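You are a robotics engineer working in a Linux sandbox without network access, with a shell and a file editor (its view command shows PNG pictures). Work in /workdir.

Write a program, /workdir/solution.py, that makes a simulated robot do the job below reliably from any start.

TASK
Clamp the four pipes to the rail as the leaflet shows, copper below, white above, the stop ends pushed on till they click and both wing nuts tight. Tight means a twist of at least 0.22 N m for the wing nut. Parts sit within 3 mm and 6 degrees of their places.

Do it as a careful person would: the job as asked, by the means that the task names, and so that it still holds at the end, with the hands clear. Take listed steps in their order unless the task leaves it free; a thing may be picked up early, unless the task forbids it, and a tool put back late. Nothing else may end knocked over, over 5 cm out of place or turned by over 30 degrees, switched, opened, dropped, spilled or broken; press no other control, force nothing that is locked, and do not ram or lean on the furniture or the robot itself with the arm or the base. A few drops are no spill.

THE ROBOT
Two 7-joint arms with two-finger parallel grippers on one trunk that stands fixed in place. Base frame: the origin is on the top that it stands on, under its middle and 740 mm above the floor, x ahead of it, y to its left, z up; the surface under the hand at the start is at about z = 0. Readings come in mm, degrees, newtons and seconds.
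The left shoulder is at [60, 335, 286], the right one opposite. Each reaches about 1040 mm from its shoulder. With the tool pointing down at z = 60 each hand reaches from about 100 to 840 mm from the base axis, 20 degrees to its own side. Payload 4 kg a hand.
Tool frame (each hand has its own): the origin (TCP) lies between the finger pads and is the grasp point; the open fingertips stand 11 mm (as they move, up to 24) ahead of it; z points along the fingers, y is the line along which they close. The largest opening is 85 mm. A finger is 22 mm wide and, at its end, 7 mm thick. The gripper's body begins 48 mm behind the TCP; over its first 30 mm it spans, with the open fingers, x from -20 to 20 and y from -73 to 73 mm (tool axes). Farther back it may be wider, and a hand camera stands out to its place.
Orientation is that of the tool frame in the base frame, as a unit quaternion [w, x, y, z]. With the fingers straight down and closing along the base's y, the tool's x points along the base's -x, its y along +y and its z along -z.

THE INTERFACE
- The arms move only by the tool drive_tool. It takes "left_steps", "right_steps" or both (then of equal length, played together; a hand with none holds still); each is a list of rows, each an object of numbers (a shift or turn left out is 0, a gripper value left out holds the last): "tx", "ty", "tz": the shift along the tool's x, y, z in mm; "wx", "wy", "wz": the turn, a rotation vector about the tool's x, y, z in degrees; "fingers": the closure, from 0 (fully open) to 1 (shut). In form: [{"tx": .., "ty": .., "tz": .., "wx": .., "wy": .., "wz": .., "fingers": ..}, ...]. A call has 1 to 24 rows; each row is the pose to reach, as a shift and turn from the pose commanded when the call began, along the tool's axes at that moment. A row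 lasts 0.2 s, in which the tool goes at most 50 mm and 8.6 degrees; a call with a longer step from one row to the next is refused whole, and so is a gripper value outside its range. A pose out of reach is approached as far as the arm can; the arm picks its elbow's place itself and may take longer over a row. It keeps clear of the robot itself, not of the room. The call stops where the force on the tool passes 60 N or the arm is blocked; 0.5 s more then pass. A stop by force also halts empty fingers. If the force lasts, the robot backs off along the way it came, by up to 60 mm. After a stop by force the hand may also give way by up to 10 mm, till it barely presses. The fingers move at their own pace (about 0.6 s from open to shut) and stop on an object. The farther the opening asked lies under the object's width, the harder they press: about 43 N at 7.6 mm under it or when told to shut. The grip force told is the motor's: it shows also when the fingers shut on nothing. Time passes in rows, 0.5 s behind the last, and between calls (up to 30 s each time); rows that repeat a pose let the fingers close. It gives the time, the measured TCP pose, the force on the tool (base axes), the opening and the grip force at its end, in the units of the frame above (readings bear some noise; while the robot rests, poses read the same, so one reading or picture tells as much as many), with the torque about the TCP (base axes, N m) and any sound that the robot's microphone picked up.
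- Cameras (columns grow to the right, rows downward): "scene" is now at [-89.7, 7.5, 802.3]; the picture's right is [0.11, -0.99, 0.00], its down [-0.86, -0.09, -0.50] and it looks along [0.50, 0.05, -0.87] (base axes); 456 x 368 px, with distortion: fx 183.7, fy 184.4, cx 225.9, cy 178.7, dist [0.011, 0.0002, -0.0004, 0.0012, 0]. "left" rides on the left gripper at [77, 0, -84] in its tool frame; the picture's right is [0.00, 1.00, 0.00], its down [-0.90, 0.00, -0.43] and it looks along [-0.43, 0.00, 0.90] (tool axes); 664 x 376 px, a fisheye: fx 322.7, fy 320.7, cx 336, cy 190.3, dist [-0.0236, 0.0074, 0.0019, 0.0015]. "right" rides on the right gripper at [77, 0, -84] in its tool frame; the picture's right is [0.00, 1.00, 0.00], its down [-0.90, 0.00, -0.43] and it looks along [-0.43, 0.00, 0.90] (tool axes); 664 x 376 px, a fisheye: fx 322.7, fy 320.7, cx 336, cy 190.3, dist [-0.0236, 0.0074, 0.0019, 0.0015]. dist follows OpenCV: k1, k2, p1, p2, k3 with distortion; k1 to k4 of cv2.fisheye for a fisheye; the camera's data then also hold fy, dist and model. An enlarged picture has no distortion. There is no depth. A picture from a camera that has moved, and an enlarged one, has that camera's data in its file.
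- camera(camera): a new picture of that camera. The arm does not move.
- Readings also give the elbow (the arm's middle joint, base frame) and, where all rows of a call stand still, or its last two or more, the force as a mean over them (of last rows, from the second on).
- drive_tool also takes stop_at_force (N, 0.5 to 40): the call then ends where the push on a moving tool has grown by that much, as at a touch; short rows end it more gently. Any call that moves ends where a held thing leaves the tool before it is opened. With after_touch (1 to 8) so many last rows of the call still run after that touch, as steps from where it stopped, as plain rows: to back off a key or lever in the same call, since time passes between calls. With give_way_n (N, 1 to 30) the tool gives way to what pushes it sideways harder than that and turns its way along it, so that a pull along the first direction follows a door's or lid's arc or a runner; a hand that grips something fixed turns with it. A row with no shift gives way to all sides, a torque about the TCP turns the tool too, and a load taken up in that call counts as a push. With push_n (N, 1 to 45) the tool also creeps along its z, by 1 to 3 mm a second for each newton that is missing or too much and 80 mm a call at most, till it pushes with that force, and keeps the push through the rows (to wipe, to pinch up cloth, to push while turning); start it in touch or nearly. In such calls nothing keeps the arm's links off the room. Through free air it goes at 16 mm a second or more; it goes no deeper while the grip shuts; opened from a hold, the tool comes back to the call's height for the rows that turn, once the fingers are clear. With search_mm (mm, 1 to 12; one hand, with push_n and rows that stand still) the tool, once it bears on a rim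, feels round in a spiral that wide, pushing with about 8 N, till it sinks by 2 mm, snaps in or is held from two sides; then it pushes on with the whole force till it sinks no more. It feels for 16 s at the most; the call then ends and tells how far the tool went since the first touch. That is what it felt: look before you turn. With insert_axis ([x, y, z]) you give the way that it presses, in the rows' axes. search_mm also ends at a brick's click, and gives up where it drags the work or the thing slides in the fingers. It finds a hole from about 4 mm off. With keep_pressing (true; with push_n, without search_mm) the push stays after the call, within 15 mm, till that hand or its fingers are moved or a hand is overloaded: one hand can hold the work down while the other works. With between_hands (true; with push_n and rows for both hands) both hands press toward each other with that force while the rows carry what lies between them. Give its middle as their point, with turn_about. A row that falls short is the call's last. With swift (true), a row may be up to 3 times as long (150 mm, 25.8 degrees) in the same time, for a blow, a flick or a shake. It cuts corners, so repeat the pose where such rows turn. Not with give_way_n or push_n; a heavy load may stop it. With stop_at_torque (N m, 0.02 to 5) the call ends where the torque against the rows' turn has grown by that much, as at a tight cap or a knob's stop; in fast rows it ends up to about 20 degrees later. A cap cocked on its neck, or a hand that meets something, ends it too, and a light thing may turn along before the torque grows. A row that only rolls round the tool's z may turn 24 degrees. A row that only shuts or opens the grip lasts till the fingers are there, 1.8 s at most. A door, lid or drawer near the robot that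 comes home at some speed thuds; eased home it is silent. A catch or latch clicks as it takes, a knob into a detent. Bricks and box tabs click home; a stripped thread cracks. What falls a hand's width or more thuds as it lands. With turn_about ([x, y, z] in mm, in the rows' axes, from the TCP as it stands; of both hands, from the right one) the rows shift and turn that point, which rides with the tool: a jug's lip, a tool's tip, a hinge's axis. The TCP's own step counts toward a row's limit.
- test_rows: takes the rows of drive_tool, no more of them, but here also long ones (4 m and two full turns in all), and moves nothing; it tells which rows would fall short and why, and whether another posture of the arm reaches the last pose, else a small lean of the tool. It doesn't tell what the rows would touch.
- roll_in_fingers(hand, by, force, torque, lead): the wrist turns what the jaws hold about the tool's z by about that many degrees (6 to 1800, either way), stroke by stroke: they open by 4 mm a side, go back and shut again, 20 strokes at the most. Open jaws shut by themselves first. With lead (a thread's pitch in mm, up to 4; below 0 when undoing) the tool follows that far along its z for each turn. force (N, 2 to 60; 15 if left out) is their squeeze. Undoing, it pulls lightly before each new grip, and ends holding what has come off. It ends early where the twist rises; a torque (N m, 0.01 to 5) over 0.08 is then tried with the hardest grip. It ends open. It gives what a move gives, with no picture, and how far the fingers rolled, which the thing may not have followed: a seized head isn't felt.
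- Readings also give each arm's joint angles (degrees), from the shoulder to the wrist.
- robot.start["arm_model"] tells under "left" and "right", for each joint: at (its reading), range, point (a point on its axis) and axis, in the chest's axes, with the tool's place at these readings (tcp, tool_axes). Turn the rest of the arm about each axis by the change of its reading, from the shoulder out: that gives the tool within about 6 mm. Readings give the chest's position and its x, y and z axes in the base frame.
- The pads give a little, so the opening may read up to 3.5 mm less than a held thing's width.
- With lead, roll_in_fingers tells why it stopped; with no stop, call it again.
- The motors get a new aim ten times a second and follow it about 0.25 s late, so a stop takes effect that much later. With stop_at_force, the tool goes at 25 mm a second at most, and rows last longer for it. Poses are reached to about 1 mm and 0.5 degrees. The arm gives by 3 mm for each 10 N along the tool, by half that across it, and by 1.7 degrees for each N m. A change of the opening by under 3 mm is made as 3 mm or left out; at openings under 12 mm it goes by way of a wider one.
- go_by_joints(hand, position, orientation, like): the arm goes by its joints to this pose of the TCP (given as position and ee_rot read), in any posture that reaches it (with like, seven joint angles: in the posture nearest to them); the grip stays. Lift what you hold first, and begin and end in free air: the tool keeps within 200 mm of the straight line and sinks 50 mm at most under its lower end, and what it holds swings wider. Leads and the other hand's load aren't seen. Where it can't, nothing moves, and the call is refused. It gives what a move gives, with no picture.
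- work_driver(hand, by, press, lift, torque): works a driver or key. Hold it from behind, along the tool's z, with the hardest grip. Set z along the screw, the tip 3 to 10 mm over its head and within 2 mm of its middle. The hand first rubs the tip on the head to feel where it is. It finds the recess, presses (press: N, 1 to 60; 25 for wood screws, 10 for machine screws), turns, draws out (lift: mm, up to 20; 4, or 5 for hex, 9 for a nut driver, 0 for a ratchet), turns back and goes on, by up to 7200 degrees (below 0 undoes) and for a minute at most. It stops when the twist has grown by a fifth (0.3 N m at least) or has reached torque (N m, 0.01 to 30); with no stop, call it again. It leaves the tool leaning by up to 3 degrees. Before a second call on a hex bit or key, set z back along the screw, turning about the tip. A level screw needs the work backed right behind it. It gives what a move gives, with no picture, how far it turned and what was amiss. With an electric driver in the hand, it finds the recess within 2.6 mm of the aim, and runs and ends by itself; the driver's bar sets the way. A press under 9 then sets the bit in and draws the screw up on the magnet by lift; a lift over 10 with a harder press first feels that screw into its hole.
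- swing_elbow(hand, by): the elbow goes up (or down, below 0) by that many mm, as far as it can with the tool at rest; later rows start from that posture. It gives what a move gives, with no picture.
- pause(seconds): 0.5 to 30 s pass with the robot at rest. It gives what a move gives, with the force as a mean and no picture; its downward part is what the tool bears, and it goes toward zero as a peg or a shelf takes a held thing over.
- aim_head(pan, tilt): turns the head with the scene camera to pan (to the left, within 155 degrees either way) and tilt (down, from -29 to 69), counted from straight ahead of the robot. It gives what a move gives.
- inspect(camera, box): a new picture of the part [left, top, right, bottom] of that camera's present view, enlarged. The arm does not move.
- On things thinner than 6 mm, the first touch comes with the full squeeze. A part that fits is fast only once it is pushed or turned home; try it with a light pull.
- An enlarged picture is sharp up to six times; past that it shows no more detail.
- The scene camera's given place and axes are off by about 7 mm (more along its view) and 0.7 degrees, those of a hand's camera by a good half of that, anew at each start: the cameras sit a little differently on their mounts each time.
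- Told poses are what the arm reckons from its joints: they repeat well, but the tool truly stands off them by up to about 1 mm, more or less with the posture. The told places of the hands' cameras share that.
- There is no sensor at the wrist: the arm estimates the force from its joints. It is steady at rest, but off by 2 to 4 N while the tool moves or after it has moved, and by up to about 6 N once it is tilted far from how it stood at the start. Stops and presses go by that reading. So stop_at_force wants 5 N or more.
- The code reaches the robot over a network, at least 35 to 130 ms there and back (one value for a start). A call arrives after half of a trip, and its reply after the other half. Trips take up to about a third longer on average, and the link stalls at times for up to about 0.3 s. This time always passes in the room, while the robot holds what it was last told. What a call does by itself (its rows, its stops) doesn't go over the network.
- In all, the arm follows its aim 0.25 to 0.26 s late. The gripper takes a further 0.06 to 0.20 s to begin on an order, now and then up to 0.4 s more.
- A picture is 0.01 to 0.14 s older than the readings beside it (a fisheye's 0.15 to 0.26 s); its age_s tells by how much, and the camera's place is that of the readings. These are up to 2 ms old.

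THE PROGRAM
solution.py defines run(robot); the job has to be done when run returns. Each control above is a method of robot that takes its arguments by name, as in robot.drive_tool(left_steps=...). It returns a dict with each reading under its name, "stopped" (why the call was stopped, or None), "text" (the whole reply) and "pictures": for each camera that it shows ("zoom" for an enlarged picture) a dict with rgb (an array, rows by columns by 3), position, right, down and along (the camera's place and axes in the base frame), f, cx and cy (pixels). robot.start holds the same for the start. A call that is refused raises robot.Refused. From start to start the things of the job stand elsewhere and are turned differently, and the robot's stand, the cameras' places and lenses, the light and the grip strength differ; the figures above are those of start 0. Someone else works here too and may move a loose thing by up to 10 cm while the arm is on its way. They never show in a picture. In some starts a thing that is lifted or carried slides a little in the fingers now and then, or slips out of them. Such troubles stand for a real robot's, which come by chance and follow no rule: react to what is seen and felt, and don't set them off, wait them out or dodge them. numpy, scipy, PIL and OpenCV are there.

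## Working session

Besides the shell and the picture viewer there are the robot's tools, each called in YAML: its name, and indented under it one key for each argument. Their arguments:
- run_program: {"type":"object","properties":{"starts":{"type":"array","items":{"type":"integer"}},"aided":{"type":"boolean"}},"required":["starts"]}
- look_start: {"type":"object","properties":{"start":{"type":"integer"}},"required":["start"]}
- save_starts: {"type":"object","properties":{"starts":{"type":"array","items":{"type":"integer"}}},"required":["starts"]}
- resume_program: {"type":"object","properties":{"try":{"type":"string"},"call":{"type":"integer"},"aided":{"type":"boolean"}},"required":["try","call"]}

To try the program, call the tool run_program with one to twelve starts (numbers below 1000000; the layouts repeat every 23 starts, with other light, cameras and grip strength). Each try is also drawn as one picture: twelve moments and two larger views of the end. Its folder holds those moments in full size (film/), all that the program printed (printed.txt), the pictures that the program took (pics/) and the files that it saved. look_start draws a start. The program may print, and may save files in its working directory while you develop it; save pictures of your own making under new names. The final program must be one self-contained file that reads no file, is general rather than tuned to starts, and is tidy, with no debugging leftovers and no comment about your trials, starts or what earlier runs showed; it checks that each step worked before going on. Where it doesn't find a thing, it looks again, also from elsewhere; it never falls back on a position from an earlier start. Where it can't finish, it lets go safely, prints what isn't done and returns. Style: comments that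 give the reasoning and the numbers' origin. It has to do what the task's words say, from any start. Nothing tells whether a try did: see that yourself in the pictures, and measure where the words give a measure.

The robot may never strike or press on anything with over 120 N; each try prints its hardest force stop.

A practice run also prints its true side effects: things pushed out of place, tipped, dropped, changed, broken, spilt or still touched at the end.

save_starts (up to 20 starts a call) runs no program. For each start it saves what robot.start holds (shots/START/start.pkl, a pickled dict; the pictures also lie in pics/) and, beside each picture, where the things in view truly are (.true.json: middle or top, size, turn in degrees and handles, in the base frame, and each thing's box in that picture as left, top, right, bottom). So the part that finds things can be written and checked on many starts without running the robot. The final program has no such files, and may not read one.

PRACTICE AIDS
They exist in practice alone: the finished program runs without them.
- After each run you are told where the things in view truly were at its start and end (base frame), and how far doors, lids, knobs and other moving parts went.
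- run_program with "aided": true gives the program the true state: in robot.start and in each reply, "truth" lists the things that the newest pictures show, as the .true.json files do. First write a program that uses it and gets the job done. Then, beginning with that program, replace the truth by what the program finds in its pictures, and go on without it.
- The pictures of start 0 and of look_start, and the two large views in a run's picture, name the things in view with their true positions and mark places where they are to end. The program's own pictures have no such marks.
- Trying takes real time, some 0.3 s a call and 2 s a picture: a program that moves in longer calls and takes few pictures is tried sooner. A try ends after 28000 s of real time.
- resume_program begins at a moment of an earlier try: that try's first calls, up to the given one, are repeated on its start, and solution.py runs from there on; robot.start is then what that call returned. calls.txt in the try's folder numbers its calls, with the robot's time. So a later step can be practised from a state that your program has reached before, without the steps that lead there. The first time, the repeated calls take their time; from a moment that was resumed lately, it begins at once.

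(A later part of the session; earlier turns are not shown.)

run_program:
  starts: [17,18,19,20,21,22,37]

```text
start 17: the program ran to its end; ended at 2605 s after 1238 calls; force stops 0; side effects: none; picture: runs/038_start17/film.png
truly, at the start (base frame, mm): green clamp half middle [315.0, 52.0, 10.0], turned 148.0 degrees; black middle clamp middle [197.0, -88.0, 22.0], turned -180.0 degrees; green clamp half middle [151.0, -13.0, 10.0], turned 120.0 degrees; clamp cover plate middle [304.0, 223.0, 16.0], turned 140.0 degrees; green clamp half middle [477.0, 5.0, 10.0], turned -151.0 degrees; black middle clamp middle [384.0, 113.0, 22.0], turned -144.0 degrees; green clamp half middle [114.0, 146.0, 10.0], turned 111.0 degrees; clamp cover plate middle [252.0, 267.0, 16.0], turned 140.0 degrees; copper pipe length middle [596.0, -317.0, 25.0], turned 146.0 degrees; copper pipe length middle [646.0, -351.0, 25.0], turned 146.0 degrees; white pipe length middle [696.0, -384.0, 25.0], turned 146.0 degrees; white pipe length middle [746.0, -417.0, 25.0], turned 146.0 degrees; wing nut middle [618.0, -65.0, 9.0], turned -62.0 degrees; wing nut middle [279.0, -181.0, 9.0], turned -24.0 degrees; pipe stop end middle [678.0, -90.0, 14.0], turned 70.0 degrees; pipe stop end middle [590.0, -200.0, 14.0], turned 170.0 degrees
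truly, at the end (base frame, mm): green clamp half middle [357.0, -89.0, 32.0], turned 135.0 degrees; black middle clamp middle [357.0, -88.0, 64.0], turned 135.0 degrees; green clamp half middle [357.0, -89.0, 96.0], turned 135.0 degrees; clamp cover plate middle [358.0, -88.0, 108.0], turned 134.0 degrees; green clamp half middle [478.0, -209.0, 32.0], turned -45.0 degrees; black middle clamp middle [477.0, -209.0, 64.0], turned 135.0 degrees; green clamp half middle [477.0, -209.0, 96.0], turned 135.0 degrees; clamp cover plate middle [478.0, -208.0, 108.0], turned -45.0 degrees; copper pipe length middle [434.0, -130.0, 42.0], turned 45.0 degrees; copper pipe length middle [399.0, -165.0, 42.0], turned 45.0 degrees; white pipe length middle [435.0, -131.0, 86.0], turned 45.0 degrees; white pipe length middle [399.0, -165.0, 86.0], turned 45.0 degrees; wing nut middle [477.0, -209.0, 121.0], turned 3.0 degrees; wing nut middle [421.0, 78.0, 8.0], turned -31.0 degrees; pipe stop end middle [342.0, -38.0, 86.0], turned -135.0 degrees; pipe stop end middle [305.0, -72.0, 42.0], turned -135.0 degrees
), np.float32(0.98)), (np.float32(0.01), np.float32(0.97)), (np.float32(0.01), np.float32(0.97))]
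[1190 2460s] stray wing nut [(np.float32(0.01), np.float32(0.98)), (np.float32(0.01), np.float32(0.98)), (np.float32(0.01), np.float32(0.98)), (np.float32(0.01), np.float32(0.97)), (np.float32(0.01), np.float32(0.96))]
[1204 2497s] stray wing nut [(np.float32(0.03), np.float32(0.98)), (np.float32(0.02), np.float32(0.99)), (np.float32(0.01), np.float32(0.97)), (np.float32(0.01), np.float32(0.97)), (np.float32(0.01), np.float32(0.95))]
[1210 2522s] examine wing nut 0.47 [  0.84   3.86   4.64  89.5   -0.5  -12.98]
[1223 2549s] stray wing nut [(np.float32(0.06), np.float32(0.63)), (np.float32(0.01), np.float32(0.97)), (np.float32(0.0), np.float32(1.0)), (np.float32(0.0), np.float32(1.0)), (np.float32(0.0), np.float32(1.0))]
[1233 2580s] stray wing nut [(np.float32(0.02), np.float32(0.9)), (np.float32(0.01), np.float32(0.98)), (np.float32(0.01), np.float32(0.98)), (np.float32(0.01), np.float32(0.95)), (np.float32(0.01), np.float32(0.95))]
Traceback (most recent call last):
  File "solution.py", line 2252, in run
    try: job.fit(kind,goal)
         ~~~~~~~^^^^^^^^^^^
  File "solution.py", line 2131, in fit
    plan = self.fetch(kind, goal, [self.pusher] if kind is STOP_END else self.arms)
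  File "solution.py", line 1748, in fetch
    elif plan := self.take(plan, goal, fitters):
                 ~~~~~~~~~^^^^^^^^^^^^^^^^^^^^^
  File "solution.py", line 1729, in take
    if part.stray or self.approach(plan) and self.examine(arm, part):
                     ~~~~~~~~~~~~~^^^^^^
  File "solution.py", line 1719, in approach
    self.travel(arm, raised(plan.grasp, HOVER), then=[plan.grasp])
    ~~~~~~~~~~~^^^^^^^^^^^^^^^^^^^^^^^^^^^^^^^^^^^^^^^^^^^^^^^^^^^
  File "solution.py", line 1568, in travel
    arm.move(self.route(arm, goal, then, opening), opening)
    ~~~~~~~~^^^^^^^^^^^^^^^^^^^^^^^^^^^^^^^^^^^^^^^^^^^^^^^
  File "solution.py", line 1082, in move
    reply = self.drive(path, opening)
  File "solution.py", line 1053, in drive
    reply = self.call("drive_tool", **{f"{self.side}_steps": rows}, **options)
  File "solution.py", line 1014, in call
    reply = getattr(self.robot, control)(**arguments)
  File "solution.py", line 2218, in f
    if out.get('time_s',0)>s.start['time_s']+LIMIT: raise Hopeless('TEST TIME LIMIT')
                                                    ^^^^^^^^^^^^^^^^^^^^^^^^^^^^^^^^^
<run_path>.Hopeless: TEST TIME LIMIT
SETBACK TEST TIME LIMIT

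start 18: the program ran to its end; ended at 1385 s after 853 calls; force stops 0; side effects: none; picture: runs/038_start18/film.png
truly, at the start (base frame, mm): green clamp half middle [285.0, 108.0, 10.0], turned 124.0 degrees; black middle clamp middle [98.0, -147.0, 22.0], turned 144.0 degrees; green clamp half middle [143.0, 18.0, 10.0], turned 137.0 degrees; clamp cover plate middle [170.0, 184.0, 16.0], turned 137.0 degrees; green clamp half middle [454.0, -43.0, 10.0], turned -49.0 degrees; black middle clamp middle [-53.0, 144.0, 22.0], turned 11.0 degrees; green clamp half middle [85.0, 68.0, 10.0], turned 124.0 degrees; clamp cover plate middle [120.0, 230.0, 16.0], turned 137.0 degrees; copper pipe length middle [528.0, -292.0, 25.0], turned 136.0 degrees; copper pipe length middle [571.0, -333.0, 25.0], turned 136.0 degrees; white pipe length middle [615.0, -375.0, 25.0], turned 136.0 degrees; white pipe length middle [658.0, -416.0, 25.0], turned 136.0 degrees; wing nut middle [520.0, -57.0, 9.0], turned 20.0 degrees; wing nut middle [246.0, 222.0, 9.0], turned 146.0 degrees; pipe stop end middle [408.0, 75.0, 14.0], turned 93.0 degrees; pipe stop end middle [554.0, -135.0, 14.0], turned 111.0 degrees
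truly, at the end (base frame, mm): green clamp half middle [407.0, -209.0, 32.0], turned -45.0 degrees; black middle clamp middle [406.0, -209.0, 64.0], turned 135.0 degrees; green clamp half middle [286.0, -87.0, 96.0], turned 135.0 degrees; clamp cover plate middle [408.0, -209.0, 108.0], turned 135.0 degrees; green clamp half middle [287.0, -88.0, 32.0], turned 135.0 degrees; black middle clamp middle [286.0, -88.0, 64.0], turned -45.0 degrees; green clamp half middle [407.0, -210.0, 96.0], turned 135.0 degrees; clamp cover plate middle [287.0, -87.0, 108.0], turned -45.0 degrees; copper pipe length middle [329.0, -166.0, 42.0], turned 45.0 degrees; copper pipe length middle [364.0, -131.0, 42.0], turned 45.0 degrees; white pipe length middle [329.0, -167.0, 86.0], turned 45.0 degrees; white pipe length middle [363.0, -131.0, 86.0], turned 45.0 degrees; wing nut middle [407.0, -209.0, 121.0], turned -157.0 degrees; wing nut middle [286.0, -88.0, 121.0], turned -175.0 degrees; pipe stop end middle [236.0, -73.0, 86.0], turned 46.0 degrees; pipe stop end middle [271.0, -37.0, 86.0], turned -135.0 degrees
2.4] [0.05 0.22 0.  ]
[725 1171s]      118.75 [-0.08  0.14  0.32] -0.09
[726 1172s]      114.75 [ 0.07 -0.02  0.3 ] -0.09
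[727 1173s]      110.75 [0.2  0.07 0.1 ] -0.09
[728 1174s]      106.75 [0.15 0.24 0.29] -0.09
[729 1175s]      102.75 [0.09 0.06 0.26] -0.09
[730 1176s]      98.75 [-0.03  0.26 -0.01] -0.09
[731 1177s]      94.75 [ 0.03  0.24 -0.02] -0.09
[732 1178s]      90.75 [ 0.01  0.12 -0.06] -0.09
[733 1179s]      86.75 [ 0.16  0.28 -0.11] -0.09
[734 1180s]      82.75 [ 0.31  0.2  -0.46] -0.09
[735 1180s]      78.75 [ 0.16  0.18 -0.01] -0.09
[736 1182s]      74.75 [0.31 0.07 0.21] -0.09
[737 1182s]      70.75 [-0.08  0.15  0.33] -0.09
[738 1183s]      66.75 [-0.09  0.14  0.5 ] -0.09
SAVED 17 call 740 cpu 134 wall 1632
[746 1196s] examine wing nut 0.94 [-0.94 -0.07 -0.13  0.03 -0.48  4.65]
[746 1196s] pick left wing nut 6.53 [254.32 233.98  24.88] [-123.69   45.  ] 62 False
[750 1203s]   short -0.18 [0.9 2.1 2.8]
[752 1206s] set down 3.76 [440.   35.    8.3] [ 30.   -45.01]
[756 1217s] in hand wing nut 0.99 [-0.65  0.22  0.33 -0.    0.16  0.  ] 42
[758 1222s]   short 1.13 [1.8 4.2 2.1]
[764 1230s] examine wing nut 0.97 [  0.57   0.2    0.    -0.     0.   179.74]
[764 1230s] pick left wing nut 2.27 [440.46  34.61  27.18] [-239.8    0. ] 38 True
[768 1238s]   short 0.22 [-0.3  1.7  3. ]
[773 1244s] in hand wing nut 0.86 [-0.08  0.19  0.33  0.   -0.63 -0.  ] 18
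[777 1251s]   touch [0. 0.] -0.06 144.8 [0.9 2.5 3.7]
[780 1257s]   pull 143.6 143.7 [-0.3  0.1 -5.1] [-0.37 -0.41  0.08]
[787 1269s]   stroke 0.0 107.5 5.9 5.67 18 [-2.5  1.2  2.5] [ 0.07 -0.09  0.05]
[793 1278s]   stroke 0.0 108.1 5.2 5.05 18 [-2.1  3.   3. ] [-0.38 -0.4   0.08]
[799 1288s]   stroke 0.0 108.0 5.1 4.42 18 [-1.1  1.7  5.1] [-0.5  -0.42  0.15]
[805 1298s]   stroke 0.0 108.0 4.4 3.8 18 [-2.7  3.9  2.3] [-0.45 -0.45 -0.03]
[811 1308s]   stroke 0.0 108.2 3.4 3.17 18 [-0.8  3.6  3.4] [-0.43 -0.41  0.17]
[817 1318s]   stroke 0.0 107.8 2.6 2.55 18 [-3.5  1.5  2.4] [-0.43 -0.39  0.12]
[823 1328s]   stroke 0.0 108.0 1.9 1.92 18 [-3.8  2.2  3.2] [-0.5  -0.34  0.13]
[829 1340s]   stroke 0.0 52.6 1.2 1.3 18 [-1.6  0.7  2.4] [-0.29 -0.38  0.18]
[835 1353s]   stroke 0.0 38.2 0.9 0.67 18 [-2.4  1.5  1. ] [-0.19 -0.44  0.11]
[841 1365s]   stroke 0.0 28.9 0.4 0.07 17 [2.  2.  2.8] [-0.61 -0.04 -0.01]
[846 1373s]   stroke 159.44 172.4 0.1 0.0 16 [-0.4  0.3  2.9] [-0.11 -0.28 -0.24]
[847 1374s]      155.44 [-0.28 -0.43  0.57] 0.09
[848 1375s]      151.44 [-0.2  -0.37  0.68] 0.09
[853 1385s] DONE

start 19: the program ran to its end; ended at 1810 s after 920 calls; force stops 0; side effects: ps end1 on the floor; picture: runs/038_start19/film.png
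truly, at the start (base frame, mm): green clamp half middle [394.0, 121.0, 10.0], turned -62.0 degrees; black middle clamp middle [248.0, -176.0, 22.0], turned 160.0 degrees; green clamp half middle [173.0, -83.0, 10.0], turned 127.0 degrees; clamp cover plate middle [267.0, 205.0, 16.0], turned 128.0 degrees; green clamp half middle [228.0, 70.0, 10.0], turned -28.0 degrees; black middle clamp middle [319.0, 28.0, 22.0], turned 138.0 degrees; green clamp half middle [112.0, 198.0, 10.0], turned 120.0 degrees; clamp cover plate middle [225.0, 258.0, 16.0], turned 128.0 degrees; copper pipe length middle [613.0, -307.0, 25.0], turned 142.0 degrees; copper pipe length middle [660.0, -344.0, 25.0], turned 142.0 degrees; white pipe length middle [707.0, -381.0, 25.0], turned 142.0 degrees; white pipe length middle [754.0, -419.0, 25.0], turned 142.0 degrees; wing nut middle [587.0, -69.0, 9.0], turned 86.0 degrees; wing nut middle [467.0, -80.0, 9.0], turned 1.0 degrees; pipe stop end middle [359.0, -259.0, 14.0], turned 122.0 degrees; pipe stop end middle [639.0, -124.0, 14.0], turned -38.0 degrees
truly, at the end (base frame, mm): green clamp half middle [478.0, -209.0, 32.0], turned -45.0 degrees; black middle clamp middle [357.0, -88.0, 64.0], turned 135.0 degrees; green clamp half middle [173.0, -83.0, 10.0], turned 127.0 degrees; clamp cover plate middle [267.0, 205.0, 16.0], turned 128.0 degrees; green clamp half middle [357.0, -88.0, 32.0], turned -45.0 degrees; black middle clamp middle [478.0, -208.0, 64.0], turned 135.0 degrees; green clamp half middle [112.0, 198.0, 10.0], turned 120.0 degrees; clamp cover plate middle [225.0, 258.0, 16.0], turned 128.0 degrees; copper pipe length middle [435.0, -131.0, 42.0], turned 45.0 degrees; copper pipe length middle [400.0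, -166.0, 42.0], turned 45.0 degrees; white pipe length middle [436.0, -131.0, 86.0], turned 45.0 degrees; white pipe length middle [400.0, -166.0, 86.0], turned 45.0 degrees; wing nut middle [587.0, -69.0, 9.0], turned 86.0 degrees; wing nut middle [469.0, -80.0, 9.0], turned 5.0 degrees; pipe stop end middle [307.0, -73.0, 42.0], turned -136.0 degrees; pipe stop end middle [343.0, -38.0, 86.0], turned -135.0 degrees
e
[607 1121s]   push -170.13 22.84 18.6 [-2.59 -0.    0.09  0.17 -0.19  0.15] [ 3.81 -0.05 -0.82  0.09  0.21 -0.01] None None
[608 1122s]   push -168.72 26.02 22.27 [-2.59 -0.    0.19 -0.19 -0.17 -0.11] [ 3.75 -0.05 -1.31  0.08  0.47  0.1 ] None None
[609 1124s]   push -168.57 31.96 26.94 [-3.79  0.07  0.19 -0.07 -0.47 -0.11] [ 3.82  0.17 -1.32  0.19  0.42  0.24] None None
   !! 610 drive_tool snap None
[610 1124s]   push -163.77 29.7 29.77 [-0.61 -0.07 -0.    0.02 -0.26  0.15] [ 2.5  -0.13 -0.54  0.09  0.21  0.1 ] snap None
[623 1145s] review stop end 0.81 1.0 [-0.62 -1.2  -0.    0.    0.    0.08]
[623 1145s] review white pipe 0.71 0.88 [-1.27 -1.24 -0.    0.   -0.    0.07]
SAVED 11 call 623 cpu 255 wall 1460
[632 1162s] stray stop end [(np.float32(0.21), np.float32(0.96)), (np.float32(0.18), np.float32(0.63)), (np.float32(0.18), np.float32(0.58)), (np.float32(0.15), np.float32(0.69)), (np.float32(0.13), np.float32(0.26))]
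[722 1355s] stray stop end [(np.float64(0.19), np.float32(0.48)), (np.float64(0.18), np.float32(0.64)), (np.float64(0.18), np.float32(0.58)), (np.float64(0.17), np.float32(0.76)), (np.float64(0.17), np.float32(0.75))]
[732 1384s] stray stop end [(np.float32(0.23), np.float32(0.96)), (np.float32(0.18), np.float32(0.97)), (np.float32(0.15), np.float32(0.91)), (np.float32(0.15), np.float32(0.9)), (np.float32(0.15), np.float32(0.32))]
[823 1592s] stray stop end [(np.float64(0.24), np.float32(0.7)), (np.float64(0.17), np.float32(0.76)), (np.float64(0.17), np.float32(0.75)), (np.float64(0.14), np.float32(0.72)), (np.float32(0.13), np.float32(0.08))]
[833 1622s] stray stop end [(np.float32(0.16), np.float32(0.79)), (np.float32(0.16), np.float32(0.67)), (np.float32(0.13), np.float32(0.62)), (np.float32(0.11), np.float32(0.53)), (np.float32(0.1), np.float32(0.89))]
[920 1810s] stray stop end [(np.float64(0.27), np.float32(0.61)), (np.float64(0.18), np.float32(0.74)), (np.float64(0.18), np.float32(0.74)), (np.float64(0.17), np.float32(0.77)), (np.float64(0.17), np.float32(0.75))]
Traceback (most recent call last):
  File "solution.py", line 2252, in run
    try: job.fit(kind,goal)
         ~~~~~~~^^^^^^^^^^^
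  File "solution.py", line 2131, in fit
    plan = self.fetch(kind, goal, [self.pusher] if kind is STOP_END else self.arms)
  File "solution.py", line 1745, in fetch
    raise Hopeless(f"no {kind.name} is in sight and within reach")
<run_path>.Hopeless: no stop end is in sight and within reach
SETBACK no stop end is in sight and within reach

start 20: the program ran to its end; ended at 1382 s after 828 calls; force stops 0; side effects: none; picture: runs/038_start20/film.png
truly, at the start (base frame, mm): green clamp half middle [382.0, 247.0, 10.0], turned 71.0 degrees; black middle clamp middle [185.0, -67.0, 22.0], turned 105.0 degrees; green clamp half middle [128.0, 2.0, 10.0], turned 140.0 degrees; clamp cover plate middle [245.0, 225.0, 16.0], turned 138.0 degrees; green clamp half middle [271.0, 61.0, 10.0], turned 149.0 degrees; black middle clamp middle [12.0, 215.0, 22.0], turned -58.0 degrees; green clamp half middle [184.0, 131.0, 10.0], turned 122.0 degrees; clamp cover plate middle [194.0, 271.0, 16.0], turned 138.0 degrees; copper pipe length middle [688.0, -181.0, 25.0], turned 117.0 degrees; copper pipe length middle [715.0, -235.0, 25.0], turned 117.0 degrees; white pipe length middle [742.0, -289.0, 25.0], turned 117.0 degrees; white pipe length middle [769.0, -342.0, 25.0], turned 117.0 degrees; wing nut middle [449.0, 116.0, 9.0], turned 25.0 degrees; wing nut middle [527.0, 104.0, 9.0], turned 46.0 degrees; pipe stop end middle [578.0, 15.0, 14.0], turned -156.0 degrees; pipe stop end middle [509.0, -8.0, 14.0], turned -8.0 degrees
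truly, at the end (base frame, mm): green clamp half middle [358.0, -17.0, 32.0], turned 135.0 degrees; black middle clamp middle [478.0, -137.0, 64.0], turned 135.0 degrees; green clamp half middle [357.0, -17.0, 96.0], turned 134.0 degrees; clamp cover plate middle [478.0, -138.0, 108.0], turned 135.0 degrees; green clamp half middle [478.0, -137.0, 32.0], turned 135.0 degrees; black middle clamp middle [358.0, -18.0, 64.0], turned 135.0 degrees; green clamp half middle [478.0, -137.0, 96.0], turned 135.0 degrees; clamp cover plate middle [357.0, -17.0, 108.0], turned 135.0 degrees; copper pipe length middle [435.0, -60.0, 42.0], turned 45.0 degrees; copper pipe length middle [400.0, -95.0, 42.0], turned 45.0 degrees; white pipe length middle [435.0, -59.0, 86.0], turned 45.0 degrees; white pipe length middle [400.0, -95.0, 86.0], turned 45.0 degrees; wing nut middle [357.0, -18.0, 121.0], turned -127.0 degrees; wing nut middle [477.0, -138.0, 121.0], turned -136.0 degrees; pipe stop end middle [307.0, -2.0, 42.0], turned 45.0 degrees; pipe stop end middle [342.0, 34.0, 42.0], turned -135.0 degrees
troke 0.0 97.5 3.0 3.53 16 [-0.7  1.4  1.6] [ 0.21 -0.23 -0.06]
[684 1113s]   stroke 0.0 97.6 2.6 2.9 16 [-6.1  0.2  1.3] [ 0.12 -0.21 -0.07]
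[690 1123s]   stroke 0.0 97.2 2.1 2.28 16 [-4.5  1.5 -0.6] [ 0.06  0.06 -0.03]
[696 1134s]   stroke 0.0 97.5 1.2 1.66 16 [-3.7 -0.5  1.6] [ 0.23 -0.11 -0.12]
[702 1146s]   stroke 0.0 39.6 0.5 1.03 16 [-2.3  0.5  3.2] [ 0.2  -0.21  0.03]
[708 1159s]   stroke 0.0 28.5 -0.3 0.44 16 [-3.4  0.9  0.4] [ 0.15 -0.27 -0.01]
[713 1170s]   stroke 107.86 122.9 0.0 0.2 16 [0.6 0.4 1.9] [ 0.01 -0.02 -0.21]
[714 1171s]      103.86 [-0.02 -0.21  0.39] -0.07
[715 1172s]      99.86 [-0.23 -0.2   0.45] -0.07
SAVED 17 call 717 cpu 129 wall 1515
[721 1181s] examine wing nut 0.96 [ 0.45  0.05  0.77 -0.13  1.28  4.61]
[721 1181s] pick right wing nut 6.27 [455.56 103.02  24.91] [-64.07 -45.  ] 62 False
[726 1194s]   short -0.0 [-0.6  0.7 -1. ]
[728 1196s] set down 2.43 [475.  140.    8.3] [-30.    45.08]
[732 1208s] in hand wing nut 0.95 [ 1.42 -0.63 -1.53 -0.    0.59  0.  ] 42
[734 1213s]   short 0.47 [-4.4 -3.   2.7]
[739 1220s] examine wing nut 0.93 [   0.17   -0.01   -0.     -0.01   -0.   -178.71]
[739 1220s] pick right wing nut 2.23 [475.1  140.14  27.18] [-120.05    0.  ] 38 True
[743 1227s]   short -0.58 [-1.2  0.3 -0.9]
[748 1232s] in hand wing nut 0.88 [-0.01 -0.45 -0.17  0.   -0.44 -0.  ] 18
[752 1239s]   touch [0. 0.] -0.59 144.3 [-2.2 -1.7  3.1]
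[755 1245s]   pull 143.4 143.4 [-0.5  0.5 -7.4] [-0.09 -0.44 -0.01]
[761 1255s]   stroke 0.0 82.5 6.3 5.96 18 [-2.7 -5.   2.3] [ 0.14 -0.13 -0.05]
[766 1265s]   stroke 0.0 94.5 5.7 5.4 18 [-5.2 -6.6  0.2] [ 0.38 -0.58  0.02]
[772 1276s]   stroke 0.0 96.6 4.5 4.79 18 [-0.4 -7.2  1.9] [ 0.28 -0.28 -0.07]
[778 1287s]   stroke 0.0 98.6 4.0 4.17 18 [-2.8 -6.9  1.9] [ 0.29 -0.51 -0.13]
[784 1298s]   stroke 0.0 99.6 3.5 3.55 18 [-2.3 -5.1  1.2] [ 0.09 -0.3  -0.05]
[790 1309s]   stroke 0.0 99.8 3.2 2.93 18 [-3.9 -4.3  1. ] [-0.09 -0.34 -0.01]
[796 1320s]   stroke 0.0 100.8 2.0 2.3 18 [-1.1 -4.7  2.2] [ 0.23 -0.3   0.04]
[802 1330s]   stroke 0.0 100.1 1.6 1.68 18 [-1.6 -5.8 -0.3] [ 0.28 -0.17 -0.03]
[808 1344s]   stroke 0.0 42.8 0.7 1.05 18 [-4.6 -4.   1.1] [ 0.2  -0.66 -0.05]
[814 1356s]   stroke 0.0 35.1 0.4 0.46 18 [-3.6 -1.6  0.9] [ 0.14 -0.47 -0.18]
[819 1367s]   stroke 94.86 112.3 0.3 0.18 17 [-2.3 -1.4  0.2] [ 0.29 -0.43 -0.18]
[820 1368s]      90.86 [ 0.34 -0.5   0.3 ] -0.03
[821 1369s]      86.86 [ 0.23 -0.28  0.46] -0.03
[822 1370s]      82.86 [ 0.23 -0.34  0.47] -0.03
[828 1382s] DONE

start 21: the program ran to its end; ended at 2603 s after 1251 calls; force stops 0; side effects: none; picture: runs/038_start21/film.png
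truly, at the start (base frame, mm): green clamp half middle [587.0, -90.0, 10.0], turned -143.0 degrees; black middle clamp middle [442.0, 116.0, 22.0], turned 35.0 degrees; green clamp half middle [134.0, 70.0, 10.0], turned 122.0 degrees; clamp cover plate middle [264.0, 167.0, 16.0], turned 106.0 degrees; green clamp half middle [223.0, 315.0, 10.0], turned -47.0 degrees; black middle clamp middle [214.0, 43.0, 22.0], turned 139.0 degrees; green clamp half middle [71.0, 171.0, 10.0], turned 134.0 degrees; clamp cover plate middle [245.0, 233.0, 16.0], turned 106.0 degrees; copper pipe length middle [619.0, -226.0, 25.0], turned 135.0 degrees; copper pipe length middle [661.0, -268.0, 25.0], turned 135.0 degrees; white pipe length middle [704.0, -311.0, 25.0], turned 135.0 degrees; white pipe length middle [746.0, -354.0, 25.0], turned 135.0 degrees; wing nut middle [406.0, 44.0, 9.0], turned -19.0 degrees; wing nut middle [301.0, 10.0, 9.0], turned -95.0 degrees; pipe stop end middle [539.0, 0.0, 14.0], turned -70.0 degrees; pipe stop end middle [364.0, 82.0, 14.0], turned 136.0 degrees
truly, at the end (base frame, mm): green clamp half middle [478.0, -138.0, 32.0], turned -45.0 degrees; black middle clamp middle [478.0, -138.0, 64.0], turned 135.0 degrees; green clamp half middle [358.0, -17.0, 96.0], turned -45.0 degrees; clamp cover plate middle [478.0, -138.0, 108.0], turned -45.0 degrees; green clamp half middle [358.0, -18.0, 32.0], turned -45.0 degrees; black middle clamp middle [357.0, -17.0, 64.0], turned 135.0 degrees; green clamp half middle [478.0, -138.0, 96.0], turned -46.0 degrees; clamp cover plate middle [358.0, -18.0, 108.0], turned 135.0 degrees; copper pipe length middle [435.0, -60.0, 42.0], turned 45.0 degrees; copper pipe length middle [400.0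, -95.0, 42.0], turned 45.0 degrees; white pipe length middle [435.0, -59.0, 86.0], turned 45.0 degrees; white pipe length middle [400.0, -95.0, 86.0], turned 45.0 degrees; wing nut middle [477.0, -138.0, 121.0], turned 123.0 degrees; wing nut middle [369.0, 164.0, 8.0], turned -167.0 degrees; pipe stop end middle [307.0, -2.0, 42.0], turned 44.0 degrees; pipe stop end middle [342.0, 33.0, 42.0], turned 48.0 degrees
0.06), np.float32(0.81))]
[1214 2486s] stray wing nut [(np.float32(0.12), np.float32(0.61)), (np.float32(0.09), np.float32(0.96)), (np.float32(0.08), np.float32(0.87)), (np.float32(0.07), np.float32(0.94)), (np.float32(0.07), np.float32(0.89))]
[1220 2512s] examine wing nut 0.56 [ -3.98  -0.12   2.68   0.56  12.65 -23.52]
[1233 2538s] stray wing nut [(np.float32(0.09), np.float32(0.62)), (np.float32(0.05), np.float32(0.82)), (np.float32(0.05), np.float32(0.77)), (np.float32(0.04), np.float32(0.89)), (np.float32(0.04), np.float32(0.86))]
[1243 2571s] stray wing nut [(np.float32(0.02), np.float32(0.97)), (np.float32(0.02), np.float32(0.96)), (np.float32(0.02), np.float32(0.84)), (np.float32(0.02), np.float32(0.8)), (np.float32(0.02), np.float32(0.8))]
[1249 2594s] examine wing nut 0.6 [ -4.06   0.02   3.16   2.85  17.81 -24.33]
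Traceback (most recent call last):
  File "solution.py", line 2252, in run
    try: job.fit(kind,goal)
         ~~~~~~~^^^^^^^^^^^
  File "solution.py", line 2131, in fit
    plan = self.fetch(kind, goal, [self.pusher] if kind is STOP_END else self.arms)
  File "solution.py", line 1748, in fetch
    elif plan := self.take(plan, goal, fitters):
                 ~~~~~~~~~^^^^^^^^^^^^^^^^^^^^^
  File "solution.py", line 1729, in take
    if part.stray or self.approach(plan) and self.examine(arm, part):
                                             ~~~~~~~~~~~~^^^^^^^^^^^
  File "solution.py", line 1702, in examine
    self.look_about(arm, part.pose[:3, 3])
    ~~~~~~~~~~~~~~~^^^^^^^^^^^^^^^^^^^^^^^
  File "solution.py", line 1662, in look_about
    self.go_to_any(arm, lookouts)
    ~~~~~~~~~~~~~~^^^^^^^^^^^^^^^
  File "solution.py", line 1574, in go_to_any
    return self.travel(arm, goal)
           ~~~~~~~~~~~^^^^^^^^^^^
  File "solution.py", line 1568, in travel
    arm.move(self.route(arm, goal, then, opening), opening)
    ~~~~~~~~^^^^^^^^^^^^^^^^^^^^^^^^^^^^^^^^^^^^^^^^^^^^^^^
  File "solution.py", line 1082, in move
    reply = self.drive(path, opening)
  File "solution.py", line 1053, in drive
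    reply = self.call("drive_tool", **{f"{self.side}_steps": rows}, **options)
  File "solution.py", line 1014, in call
    reply = getattr(self.robot, control)(**arguments)
  File "solution.py", line 2218, in f
    if out.get('time_s',0)>s.start['time_s']+LIMIT: raise Hopeless('TEST TIME LIMIT')
                                                    ^^^^^^^^^^^^^^^^^^^^^^^^^^^^^^^^^
<run_path>.Hopeless: TEST TIME LIMIT
SETBACK TEST TIME LIMIT

start 22: the program ran to its end; ended at 1424 s after 860 calls; force stops 0; side effects: none; picture: runs/038_start22/film.png
truly, at the start (base frame, mm): green clamp half middle [365.0, 81.0, 10.0], turned -48.0 degrees; black middle clamp middle [270.0, -16.0, 22.0], turned -77.0 degrees; green clamp half middle [160.0, 101.0, 10.0], turned 135.0 degrees; clamp cover plate middle [268.0, 188.0, 16.0], turned 124.0 degrees; green clamp half middle [364.0, 167.0, 10.0], turned -46.0 degrees; black middle clamp middle [205.0, 48.0, 22.0], turned 136.0 degrees; green clamp half middle [75.0, 123.0, 10.0], turned 123.0 degrees; clamp cover plate middle [231.0, 245.0, 16.0], turned 124.0 degrees; copper pipe length middle [615.0, -336.0, 25.0], turned 139.0 degrees; copper pipe length middle [660.0, -375.0, 25.0], turned 139.0 degrees; white pipe length middle [705.0, -415.0, 25.0], turned 139.0 degrees; white pipe length middle [750.0, -454.0, 25.0], turned 139.0 degrees; wing nut middle [597.0, -95.0, 9.0], turned 145.0 degrees; wing nut middle [534.0, -32.0, 9.0], turned 143.0 degrees; pipe stop end middle [437.0, 7.0, 14.0], turned -62.0 degrees; pipe stop end middle [483.0, -328.0, 14.0], turned 46.0 degrees
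truly, at the end (base frame, mm): green clamp half middle [478.0, -208.0, 32.0], turned -45.0 degrees; black middle clamp middle [478.0, -208.0, 64.0], turned 135.0 degrees; green clamp half middle [477.0, -208.0, 96.0], turned 135.0 degrees; clamp cover plate middle [478.0, -208.0, 108.0], turned 135.0 degrees; green clamp half middle [357.0, -88.0, 32.0], turned -45.0 degrees; black middle clamp middle [357.0, -89.0, 64.0], turned 135.0 degrees; green clamp half middle [357.0, -88.0, 96.0], turned 135.0 degrees; clamp cover plate middle [357.0, -89.0, 108.0], turned 135.0 degrees; copper pipe length middle [435.0, -131.0, 42.0], turned 45.0 degrees; copper pipe length middle [400.0, -166.0, 42.0], turned 45.0 degrees; white pipe length middle [435.0, -131.0, 86.0], turned 45.0 degrees; white pipe length middle [400.0, -166.0, 86.0], turned 45.0 degrees; wing nut middle [357.0, -88.0, 121.0], turned 142.0 degrees; wing nut middle [477.0, -209.0, 121.0], turned 34.0 degrees; pipe stop end middle [342.0, -38.0, 42.0], turned -135.0 degrees; pipe stop end middle [306.0, -73.0, 86.0], turned 45.0 degrees
oke 0.0 99.8 1.2 1.45 16 [ 3.6 -3.8  0.5] [-0.03  0.26  0.17]
[726 1183s]   stroke 0.0 42.4 0.3 0.83 16 [ 4.   0.2 -0.4] [-0.27  0.08  0.07]
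[732 1195s]   stroke 0.0 34.5 0.3 0.23 16 [ 4.6 -0.8 -0.7] [-0.15  0.12  0.12]
[737 1205s]   stroke 117.99 133.3 0.1 0.04 16 [ 0.6 -0.1  1.2] [-0.13  0.06 -0.14]
[738 1206s]      113.99 [-0.22 -0.01  0.48] 0.12
[739 1206s]      109.99 [-0.29  0.05  0.47] 0.12
[740 1208s]      105.99 [-0.34  0.04  0.43] 0.12
[741 1208s]      101.99 [-0.21  0.04  0.48] 0.12
[742 1209s]      97.99 [-0.07 -0.15  0.55] 0.12
[743 1210s]      93.99 [-0.1  -0.01  0.63] 0.12
SAVED 17 call 745 cpu 143 wall 1586
[752 1229s] examine wing nut 0.98 [ 0.68 -0.01  0.37  0.01  0.49 -2.95]
[752 1229s] pick left wing nut 6.27 [604.64 -83.51  24.92] [ 55.24 -45.  ] 62 False
[756 1236s]   short -0.52 [-1.3 -0.6  4.5]
[758 1239s] set down 3.08 [510.   35.    8.3] [-90.    44.98]
[762 1253s] in hand wing nut 0.92 [ 1.09 -0.22 -1.88 -0.    1.69  0.  ] 42
[764 1258s]   short 0.66 [0.3 0.2 4.1]
[769 1265s] examine wing nut 0.98 [   0.34   -0.02    0.      0.      0.   -177.54]
[769 1265s] pick left wing nut 2.36 [510.34  34.97  27.18] [-179.64    0.  ] 38 True
[773 1272s]   short -0.08 [ 1.4 -0.1  1.9]
[778 1279s] in hand wing nut 0.96 [ 0.02 -0.15 -0.37 -0.   -0.47  0.  ] 18
[783 1288s]   touch [0. 0.] -0.44 144.5 [-1.2  0.8  4.4]
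[786 1295s]   pull 143.3 143.3 [ 1.2  0.7 -6.9] [ 0.03  0.31 -0.22]
[792 1305s]   stroke 0.0 77.7 6.0 5.76 18 [-1.6  2.   0.8] [-0.19  0.11  0.08]
[798 1315s]   stroke 0.0 92.3 5.2 5.14 18 [-4.  -1.6  2. ] [ 0.21  0.01 -0.03]
[804 1325s]   stroke 0.0 93.0 4.7 4.51 18 [-2.4  2.7  2. ] [-0.26 -0.2   0.03]
[810 1335s]   stroke 0.0 92.5 3.5 3.89 18 [-3.1 -0.1  2. ] [-0.12  0.05  0.07]
[816 1345s]   stroke 0.0 92.6 3.8 3.26 18 [-4.3  2.7  2.2] [-0.18  0.06  0.09]
[822 1356s]   stroke 0.0 92.9 3.2 2.64 18 [-2.4  1.   1.4] [-0.06 -0.13  0.04]
[828 1366s]   stroke 0.0 92.7 2.2 2.01 18 [-2.9  0.7  1.9] [0.03 0.19 0.03]
[834 1375s]   stroke 0.0 92.8 1.4 1.39 18 [-3.7 -0.1  2. ] [-0.04  0.13 -0.1 ]
[840 1388s]   stroke 0.0 38.0 0.9 0.76 18 [ 0.6 -0.1  1.5] [-0.05  0.08  0.06]
[846 1401s]   stroke 0.0 26.5 -0.3 0.17 18 [-2.9  1.7  0.7] [-0.01  0.08  0.05]
[851 1411s]   stroke 118.84 133.7 0.6 -0.04 17 [-1.8  0.1  1.7] [ 0.13 -0.29 -0.08]
[852 1412s]      114.84 [-0.2   0.1   0.49] 0.03
[853 1413s]      110.84 [-0.17  0.5   0.45] 0.03
[854 1414s]      106.84 [-0.21  0.45  0.42] 0.03
[855 1414s]      102.84 [0.1  0.18 0.63] 0.03
[860 1424s] DONE

start 37: the program ran to its end; ended at 1393 s after 838 calls; force stops 0; side effects: none; picture: runs/038_start37/film.png
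truly, at the start (base frame, mm): green clamp half middle [316.0, 119.0, 10.0], turned 108.0 degrees; black middle clamp middle [272.0, -125.0, 22.0], turned -5.0 degrees; green clamp half middle [172.0, -7.0, 10.0], turned 108.0 degrees; clamp cover plate middle [210.0, 245.0, 16.0], turned 137.0 degrees; green clamp half middle [535.0, -16.0, 10.0], turned 36.0 degrees; black middle clamp middle [434.0, 240.0, 22.0], turned -124.0 degrees; green clamp half middle [49.0, 106.0, 10.0], turned 123.0 degrees; clamp cover plate middle [160.0, 291.0, 16.0], turned 137.0 degrees; copper pipe length middle [612.0, -227.0, 25.0], turned 123.0 degrees; copper pipe length middle [645.0, -277.0, 25.0], turned 123.0 degrees; white pipe length middle [678.0, -327.0, 25.0], turned 123.0 degrees; white pipe length middle [711.0, -377.0, 25.0], turned 123.0 degrees; wing nut middle [624.0, -68.0, 9.0], turned -31.0 degrees; wing nut middle [644.0, -12.0, 9.0], turned -52.0 degrees; pipe stop end middle [564.0, -143.0, 14.0], turned -68.0 degrees; pipe stop end middle [754.0, -116.0, 14.0], turned 98.0 degrees
truly, at the end (base frame, mm): green clamp half middle [357.0, -18.0, 32.0], turned 135.0 degrees; black middle clamp middle [357.0, -17.0, 64.0], turned -45.0 degrees; green clamp half middle [357.0, -17.0, 96.0], turned 135.0 degrees; clamp cover plate middle [478.0, -137.0, 108.0], turned 135.0 degrees; green clamp half middle [477.0, -137.0, 32.0], turned 135.0 degrees; black middle clamp middle [478.0, -138.0, 64.0], turned -45.0 degrees; green clamp half middle [477.0, -137.0, 96.0], turned 134.0 degrees; clamp cover plate middle [356.0, -18.0, 108.0], turned -45.0 degrees; copper pipe length middle [435.0, -60.0, 42.0], turned 45.0 degrees; copper pipe length middle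 [400.0, -96.0, 42.0], turned 45.0 degrees; white pipe length middle [436.0, -60.0, 86.0], turned 45.0 degrees; white pipe length middle [400.0, -95.0, 86.0], turned 45.0 degrees; wing nut middle [477.0, -138.0, 121.0], turned -55.0 degrees; wing nut middle [357.0, -18.0, 121.0], turned 150.0 degrees; pipe stop end middle [306.0, -2.0, 86.0], turned -130.0 degrees; pipe stop end middle [342.0, 33.0, 86.0], turned -135.0 degrees
 25.5 2.0 1.28 18 [-2.6 -1.2 -0.1] [-0.15  0.07  0.22]
[702 1153s]   stroke 0.0 18.7 0.8 0.67 17 [-2.4 -1.5  0.7] [-0.2   0.19  0.4 ]
[707 1164s]   stroke 105.51 118.8 0.7 0.41 17 [-1.2 -0.4  0.5] [-0.16 -0.04  0.28]
[708 1164s]      101.51 [-0.02  0.19  0.79] 0.24
[709 1166s]      97.51 [0.02 0.26 0.73] 0.24
SAVED 17 call 711 cpu 123 wall 1530
[715 1173s] examine wing nut 0.93 [-3.25  0.15  0.21  0.27  5.79 -1.66]
[715 1173s] pick left wing nut 18.27 [645.66  -9.95  26.  ] [-231.6    0. ] 37 False
[719 1181s]   short -0.2 [ 1.  -0.8  0.2]
[721 1183s] set down 5.34 [440.   140.     8.95] [-150.      0.94]
[724 1191s] in hand wing nut 0.91 [ 0.73  0.05 -1.75 -0.    0.91 -0.  ] 16
[726 1196s]   short 0.38 [ 0.2 -0.9  1.2]
[732 1204s] examine wing nut 0.97 [  4.85  -0.02   1.07   0.     0.98 -18.45]
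[732 1204s] pick left wing nut 6.82 [453.15 127.34  24.91] [-239.27   45.  ] 62 False
[736 1211s]   short -0.51 [ 1.4 -1.9  2.8]
[738 1214s] set down 2.69 [510.   105.     8.34] [ 60.   -44.26]
[741 1221s] in hand wing nut 0.99 [-0.52  0.03 -0.76 -0.   -0.39  0.  ] 41
[743 1226s]   short 0.91 [-2.  -0.6  1. ]
[749 1234s] examine wing nut 0.97 [ 0.05 -0.39 -0.    0.    0.   -0.93]
[749 1234s] pick left wing nut 2.0 [509.74 104.7   27.22] [-229.39    0.  ] 38 True
[753 1241s]   short 0.08 [ 0.  -0.6  0.7]
[758 1248s] in hand wing nut 0.95 [-0.81 -0.1  -0.07 -0.    0.13 -0.  ] 18
[763 1257s]   touch [0. 0.] -0.04 144.4 [-0.6 -0.1  2.8]
[766 1264s]   pull 143.3 143.3 [ 0.2 -1.3 -5. ] [-0.04 -0.23  0.21]
[772 1274s]   stroke 0.0 93.1 5.3 5.83 18 [-1.2 -2.3 -0.4] [ 0.1  -0.07  0.15]
[778 1284s]   stroke 0.0 95.3 5.0 5.22 18 [ 0.8 -0.3  0.9] [ 0.03 -0.27  0.13]
[784 1295s]   stroke 0.0 97.8 3.7 4.61 18 [ 1.4 -2.2  0.2] [-0.16 -0.23  0.21]
[790 1306s]   stroke 0.0 98.1 3.5 3.98 18 [-1.5 -2.8 -0.5] [-0.01  0.06  0.08]
[796 1316s]   stroke 0.0 99.0 3.0 3.36 18 [ 1.9 -0.8  0.7] [-0.34 -0.18  0.08]
[802 1326s]   stroke 0.0 98.5 2.3 2.74 18 [-2.8 -0.6  0.1] [-0.24 -0.27  0.17]
[808 1337s]   stroke 0.0 98.7 1.6 2.11 18 [-1.2 -1.9 -0.7] [-0.09 -0.13  0.08]
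[814 1347s]   stroke 0.0 98.8 0.6 1.49 18 [-2.2 -1.6  0.6] [-0.11 -0.2   0.21]
[820 1360s]   stroke 0.0 41.2 0.7 0.86 18 [ 2.6  2.  -0.3] [-0.37  0.04  0.11]
[826 1372s]   stroke 0.0 35.2 -0.4 0.27 18 [1.8 0.2 0.3] [-0.22 -0.22  0.21]
[831 1382s]   stroke 106.78 122.9 -0.7 0.03 17 [-0.4 -1.  -0.4] [-0.03 -0.07  0.19]
[832 1383s]      102.78 [ 0.   -0.13  0.63] 0.12
[833 1384s]      98.78 [0.02 0.27 0.77] 0.12
[838 1393s] DONE
```

```bash
cd /workdir; for s in 17 21; do echo == $s; grep -v -e stroke -e '  push' -e '^\[[0-9]* [0-9]*s\]      ' runs/038_start$s/printed.txt | sed 's/np.float32//g;s/np.float64//g' | awk '/SAVED 16/{f=1} f' | cut -c1-150 | head -48; done
```

```text
== 17
SAVED 16 call 595 cpu 114 wall 1294
[598 986s] examine wing nut 0.87 [ 11.14   3.84   4.66   9.15 -40.16  18.88]
[598 986s] pick right wing nut 18.28 [620.33 -64.13  26.  ] [-241.57    0.  ] 37 False
[602 1001s]   short 0.8 [ 1.  -0.3  2.1]
[604 1003s] set down 4.48 [440.    70.     8.88] [90.    0.16]
[607 1009s] in hand wing nut 0.91 [ 0.5   0.15 -0.41 -0.    0.21  0.  ] 16
[609 1014s]   short 0.65 [2.  0.5 1.8]
[615 1026s] examine wing nut 0.95 [  3.62   0.03   1.1    0.    -1.5  -18.84]
[615 1026s] pick right wing nut 6.42 [422.5   66.69  24.9 ] [-1.09 45.  ] 62 False
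[619 1033s]   short 0.2 [ 0.5 -0.8  0.2]
[621 1035s] set down 2.09 [440.    70.     8.36] [-30.   -46.13]
[624 1041s] in hand wing nut 0.94 [-0.94 -0.25  0.75  0.   -0.19 -0.  ] 41
[626 1046s]   short 1.02 [0.  2.2 0.9]
[632 1054s] examine wing nut 0.92 [-0.04 -0.59  0.   -0.   -0.   -0.3 ]
[632 1054s] pick right wing nut 2.36 [439.64  70.47  27.24] [-139.16    0.  ] 38 True
[636 1061s]   short -0.04 [0.4 0.3 0.7]
[641 1067s] in hand wing nut 0.86 [ 0.18 -0.25 -0.09  0.   -0.57 -0.  ] 18
[645 1075s]   touch [0. 0.] -1.07 144.2 [0.7 1.4 3.7]
[648 1082s]   pull 143.3 143.3 [ 2.  -0.7 -6.9] [ 0.19 -0.03 -0.09]
SAVED 17 call 718 cpu 130 wall 1569
[725 1220s] examine wing nut 0.95 [-0.83  0.14 -0.54 -1.59 -9.43 -8.42]
[725 1220s] pick left wing nut 18.28 [ 279.27 -178.5    24.18] [65.92  0.  ] 62 False
[729 1228s]   short 0.32 [1.  3.3 1.4]
[731 1231s] set down 5.23 [440.    70.     8.83] [-150.      0.71]
[735 1241s] in hand wing nut 0.95 [-0.55  0.28 -0.25 -0.   -2.67  0.  ] 42
[737 1246s]   short 1.06 [0.6 1.7 1.8]
[742 1251s] examine wing nut 0.95 [  3.35  -0.07   0.98   0.02   1.15 -20.08]
[742 1251s] pick left wing nut 6.27 [453.34  81.96  24.89] [-148.82   45.  ] 62 False
[746 1258s]   short -0.09 [-0.7  1.7  2.1]
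Setback: the left hand closed to 0 mm instead of 42.
[748 1261s] SETBACK the left hand closed to 0 mm instead of 42
[758 1274s] review wing nut 0.22 0.97 [-0.32  0.17 -2.02 -0.   -0.    5.28]
[762 1281s] examine wing nut 0.36 [  3.49   1.73  -2.75  33.6  -85.95   5.91]
[774 1302s] stray wing nut [((0.17), (0.4)), ((0.15), (0.52)), ((0.15), (0.41)), ((0.14), (0.5)), ((0.14), (0.45))]
[784 1336s] stray wing nut [((0.01), (0.99)), ((0.01), (0.98)), ((0.01), (0.97)), ((0.01), (0.95)), ((0.01), (0.92))]
[790 1361s] examine wing nut 0.49 [ 1.07  3.8   4.92 90.1   0.99 -9.92]
[803 1388s] stray wing nut [((0.02), (0.86)), ((0.01), (0.97)), ((0.01), (0.97)), ((0.01), (0.95)), ((0.01), (0.94))]
[813 1421s] stray wing nut [((0.02), (0.61)), ((0.02), (0.54)), ((0.01), (0.98)), ((0.01), (0.96)), ((0.01), (0.93))]
[819 1446s] examine wing nut 0.48 [  1.05   3.83   4.66  89.41  -0.77 -15.44]
[832 1472s] stray wing nut [((0.08), (0.66)), ((0.01), (0.99)), ((0.01), (0.92)), ((0.0), (1.0)), ((0.0), (1.0))]
[843 1507s] stray wing nut [((0.01), (0.98)), ((0.01), (0.97)), ((0.01), (0.93)), ((0.01), (0.86)), ((0.0), (1.0))]
[849 1532s] examine wing nut 0.48 [  0.83   3.85   4.33  89.68   1.31 -10.74]
[862 1559s] stray wing nut [((0.01), (1.0)), ((0.01), (0.98)), ((0.01), (0.96)), ((0.01), (0.94)), ((0.01), (0.93))]
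[872 1591s] stray wing nut [((0.04), (0.37)), ((0.02), (0.96)), ((0.02), (0.74)), ((0.01), (0.97)), ((0.01), (0.97))]
[878 1614s] examine wing nut 0.44 [-2.38  0.82 -7.47 -2.51 -6.05 -8.18]
[890 1637s] stray wing nut [((0.16), (0.34)), ((0.15), (0.37)), ((0.14), (0.5)), ((0.14), (0.36)), ((0.13), (0.4))]
[900 1668s] stray wing nut [((0.02), (0.88)), ((0.01), (0.99)), ((0.01), (0.98)), ((0.01), (0.96)), ((0.01), (0.95))]
[906 1693s] examine wing nut 0.47 [   1.6     3.79    4.62   -8.62 -121.96  124.49]
== 21
SAVED 16 call 755 cpu 318 wall 1774
[760 1378s] examine wing nut 0.93 [  0.86  -0.02   5.9   -0.01  -0.42 -20.69]
[760 1378s] pick left wing nut 6.41 [369.27 232.48  24.9 ] [-90.44  45.  ] 62 False
[764 1384s]   short 0.2 [0.4 0.3 1.2]
Setback: the left hand closed to 17 mm instead of 42.
[766 1387s] SETBACK the left hand closed to 17 mm instead of 42
[776 1398s] review wing nut 0.21 0.8 [ 0.25  0.09 -1.27 -0.    0.    4.75]
[786 1414s] stray wing nut [((0.14), (0.81)), ((0.09), (0.94)), ((0.08), (0.95)), ((0.08), (0.95)), ((0.07), (0.98))]
[792 1442s] examine wing nut 0.58 [ -4.59   0.37   2.96   2.17  14.46 -30.9 ]
[806 1470s] stray wing nut [((0.08), (0.95)), ((0.08), (0.95)), ((0.08), (0.93)), ((0.07), (0.95)), ((0.07), (0.95))]
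[811 1500s] examine wing nut 0.23 [-20.41  30.43   3.88 -82.5   64.55 -77.64]
[825 1530s] stray wing nut [((0.04), (0.79)), ((0.02), (0.99)), ((0.02), (0.94)), ((0.02), (0.91)), ((0.02), (0.9))]
[831 1556s] examine wing nut 0.53 [ -3.09   0.06   2.18   1.13  13.13 -26.34]
[845 1584s] stray wing nut [((0.09), (0.82)), ((0.08), (0.9)), ((0.07), (0.97)), ((0.07), (0.95)), ((0.07), (0.94))]
[848 1603s] examine wing nut 0.93 [-0.83 -0.1   1.35  0.05 -0.49  8.16]
[858 1625s] stray wing nut [((0.01), (0.98)), ((0.01), (0.97)), ((0.01), (0.96)), ((0.01), (0.95)), ((0.01), (0.95))]
[864 1650s] examine wing nut 0.54 [ -3.08   0.12   2.12   0.73  10.36 -27.26]
[877 1676s] stray wing nut [((0.08), (0.65)), ((0.07), (0.63)), ((0.07), (0.59)), ((0.06), (0.85)), ((0.05), (0.79))]
[880 1696s] examine wing nut 0.93 [-0.69 -0.17  1.28 -1.1   5.29 12.  ]
[880 1696s] pick left wing nut 22.97 [411.81  54.36  25.84] [-108.66   30.  ] 62 False
[884 1706s]   short 0.36 [-0.8 -0.6 -0.2]
[886 1708s] set down 4.74 [475.   140.     8.83] [-90.    27.76]
[889 1714s] in hand wing nut 0.97 [-0.92 -0.64  2.31  0.    2.17 -0.  ] 42
[891 1719s]   short 0.08 [ 0.2 -1.5 -1. ]
[896 1725s] examine wing nut 0.76 [ -4.44   0.06   1.62   0.03   2.46 -22.18]
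[896 1725s] pick left wing nut 7.32 [471.29 121.88  24.39] [-87.45 -45.  ] 62 False
[900 1731s]   short 0.11 [ 0.3 -0.4 -0.9]
[902 1734s] set down 2.37 [475.   140.     8.33] [-90.    45.47]
[905 1744s] in hand wing nut 0.73 [-0.68  0.58 -0.27  0.   -0.05 -0.  ] 41
[907 1749s]   short -0.22 [ 0.6 -0.3  0.3]
[912 1756s] examine wing nut 0.94 [ 1.61 -0.38 -0.    0.12  0.05 40.06]
[912 1756s] pick left wing nut 2.28 [476.36 139.06  27.21] [-161.3    0. ] 38 True
[916 1768s]   short -0.11 [ 0.7 -0.6 -1. ]
[921 1773s] in hand wing nut 0.87 [-1.14 -0.68  0.98  0.   -0.47 -0.  ] 18
[925 1778s]   touch [0. 0.] 0.52 145.1 [ 2.2 -1.5 -2.7]
[928 1786s]   pull 143.2 143.2 [ 2.4  1.4 -6. ] [-0.07  0.03  0.13]
SAVED 17 call 998 cpu 510 wall 2439
[1008 1926s] stray wing nut [((0.09), (0.94)), ((0.07), (0.96)), ((0.07), (0.89)), ((0.07), (0.88)), ((0.06), (0.91))]
[1014 1949s] examine wing nut 0.58 [ -3.9    0.16   2.01   2.86  16.18 -26.53]
[1027 1975s] stray wing nut [((0.19), (0.69)), ((0.13), (0.78)), ((0.09), (0.94)), ((0.09), (0.91)), ((0.08), (0.94))]
[1037 2006s] stray wing nut [((0.13), (0.71)), ((0.09), (0.97)), ((0.09), (0.94)), ((0.08), (0.96)), ((0.08), (0.96))]
[1043 2029s] examine wing nut 0.5 [ -4.19   0.07   2.12  -1.23  16.54 -23.17]
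[1056 2055s] stray wing nut [((0.1), (0.77)), ((0.09), (0.89)), ((0.07), (0.93)), ((0.07), (0.92)), ((0.07), (0.88))]
[1066 2085s] stray wing nut [((0.12), (0.6)), ((0.1), (0.97)), ((0.09), (0.94)), ((0.08), (0.97)), ((0.08), (0.96))]
[1072 2107s] examine wing nut 0.57 [ -4.75  -0.03   1.66   1.95  15.44 -24.09]
[1085 2132s] stray wing nut [((0.08), (0.83)), ((0.08), (0.83)), ((0.07), (0.94)), ((0.06), (0.83)), ((0.06), (0.81))]
[1095 2162s] stray wing nut [((0.02), (0.93)), ((0.02), (0.92)), ((0.01), (0.98)), ((0.01), (0.98)), ((0.01), (0.97))]
[1101 2184s] examine wing nut 0.54 [ -3.42  -0.12   2.03   0.23  13.65 -23.3 ]
```

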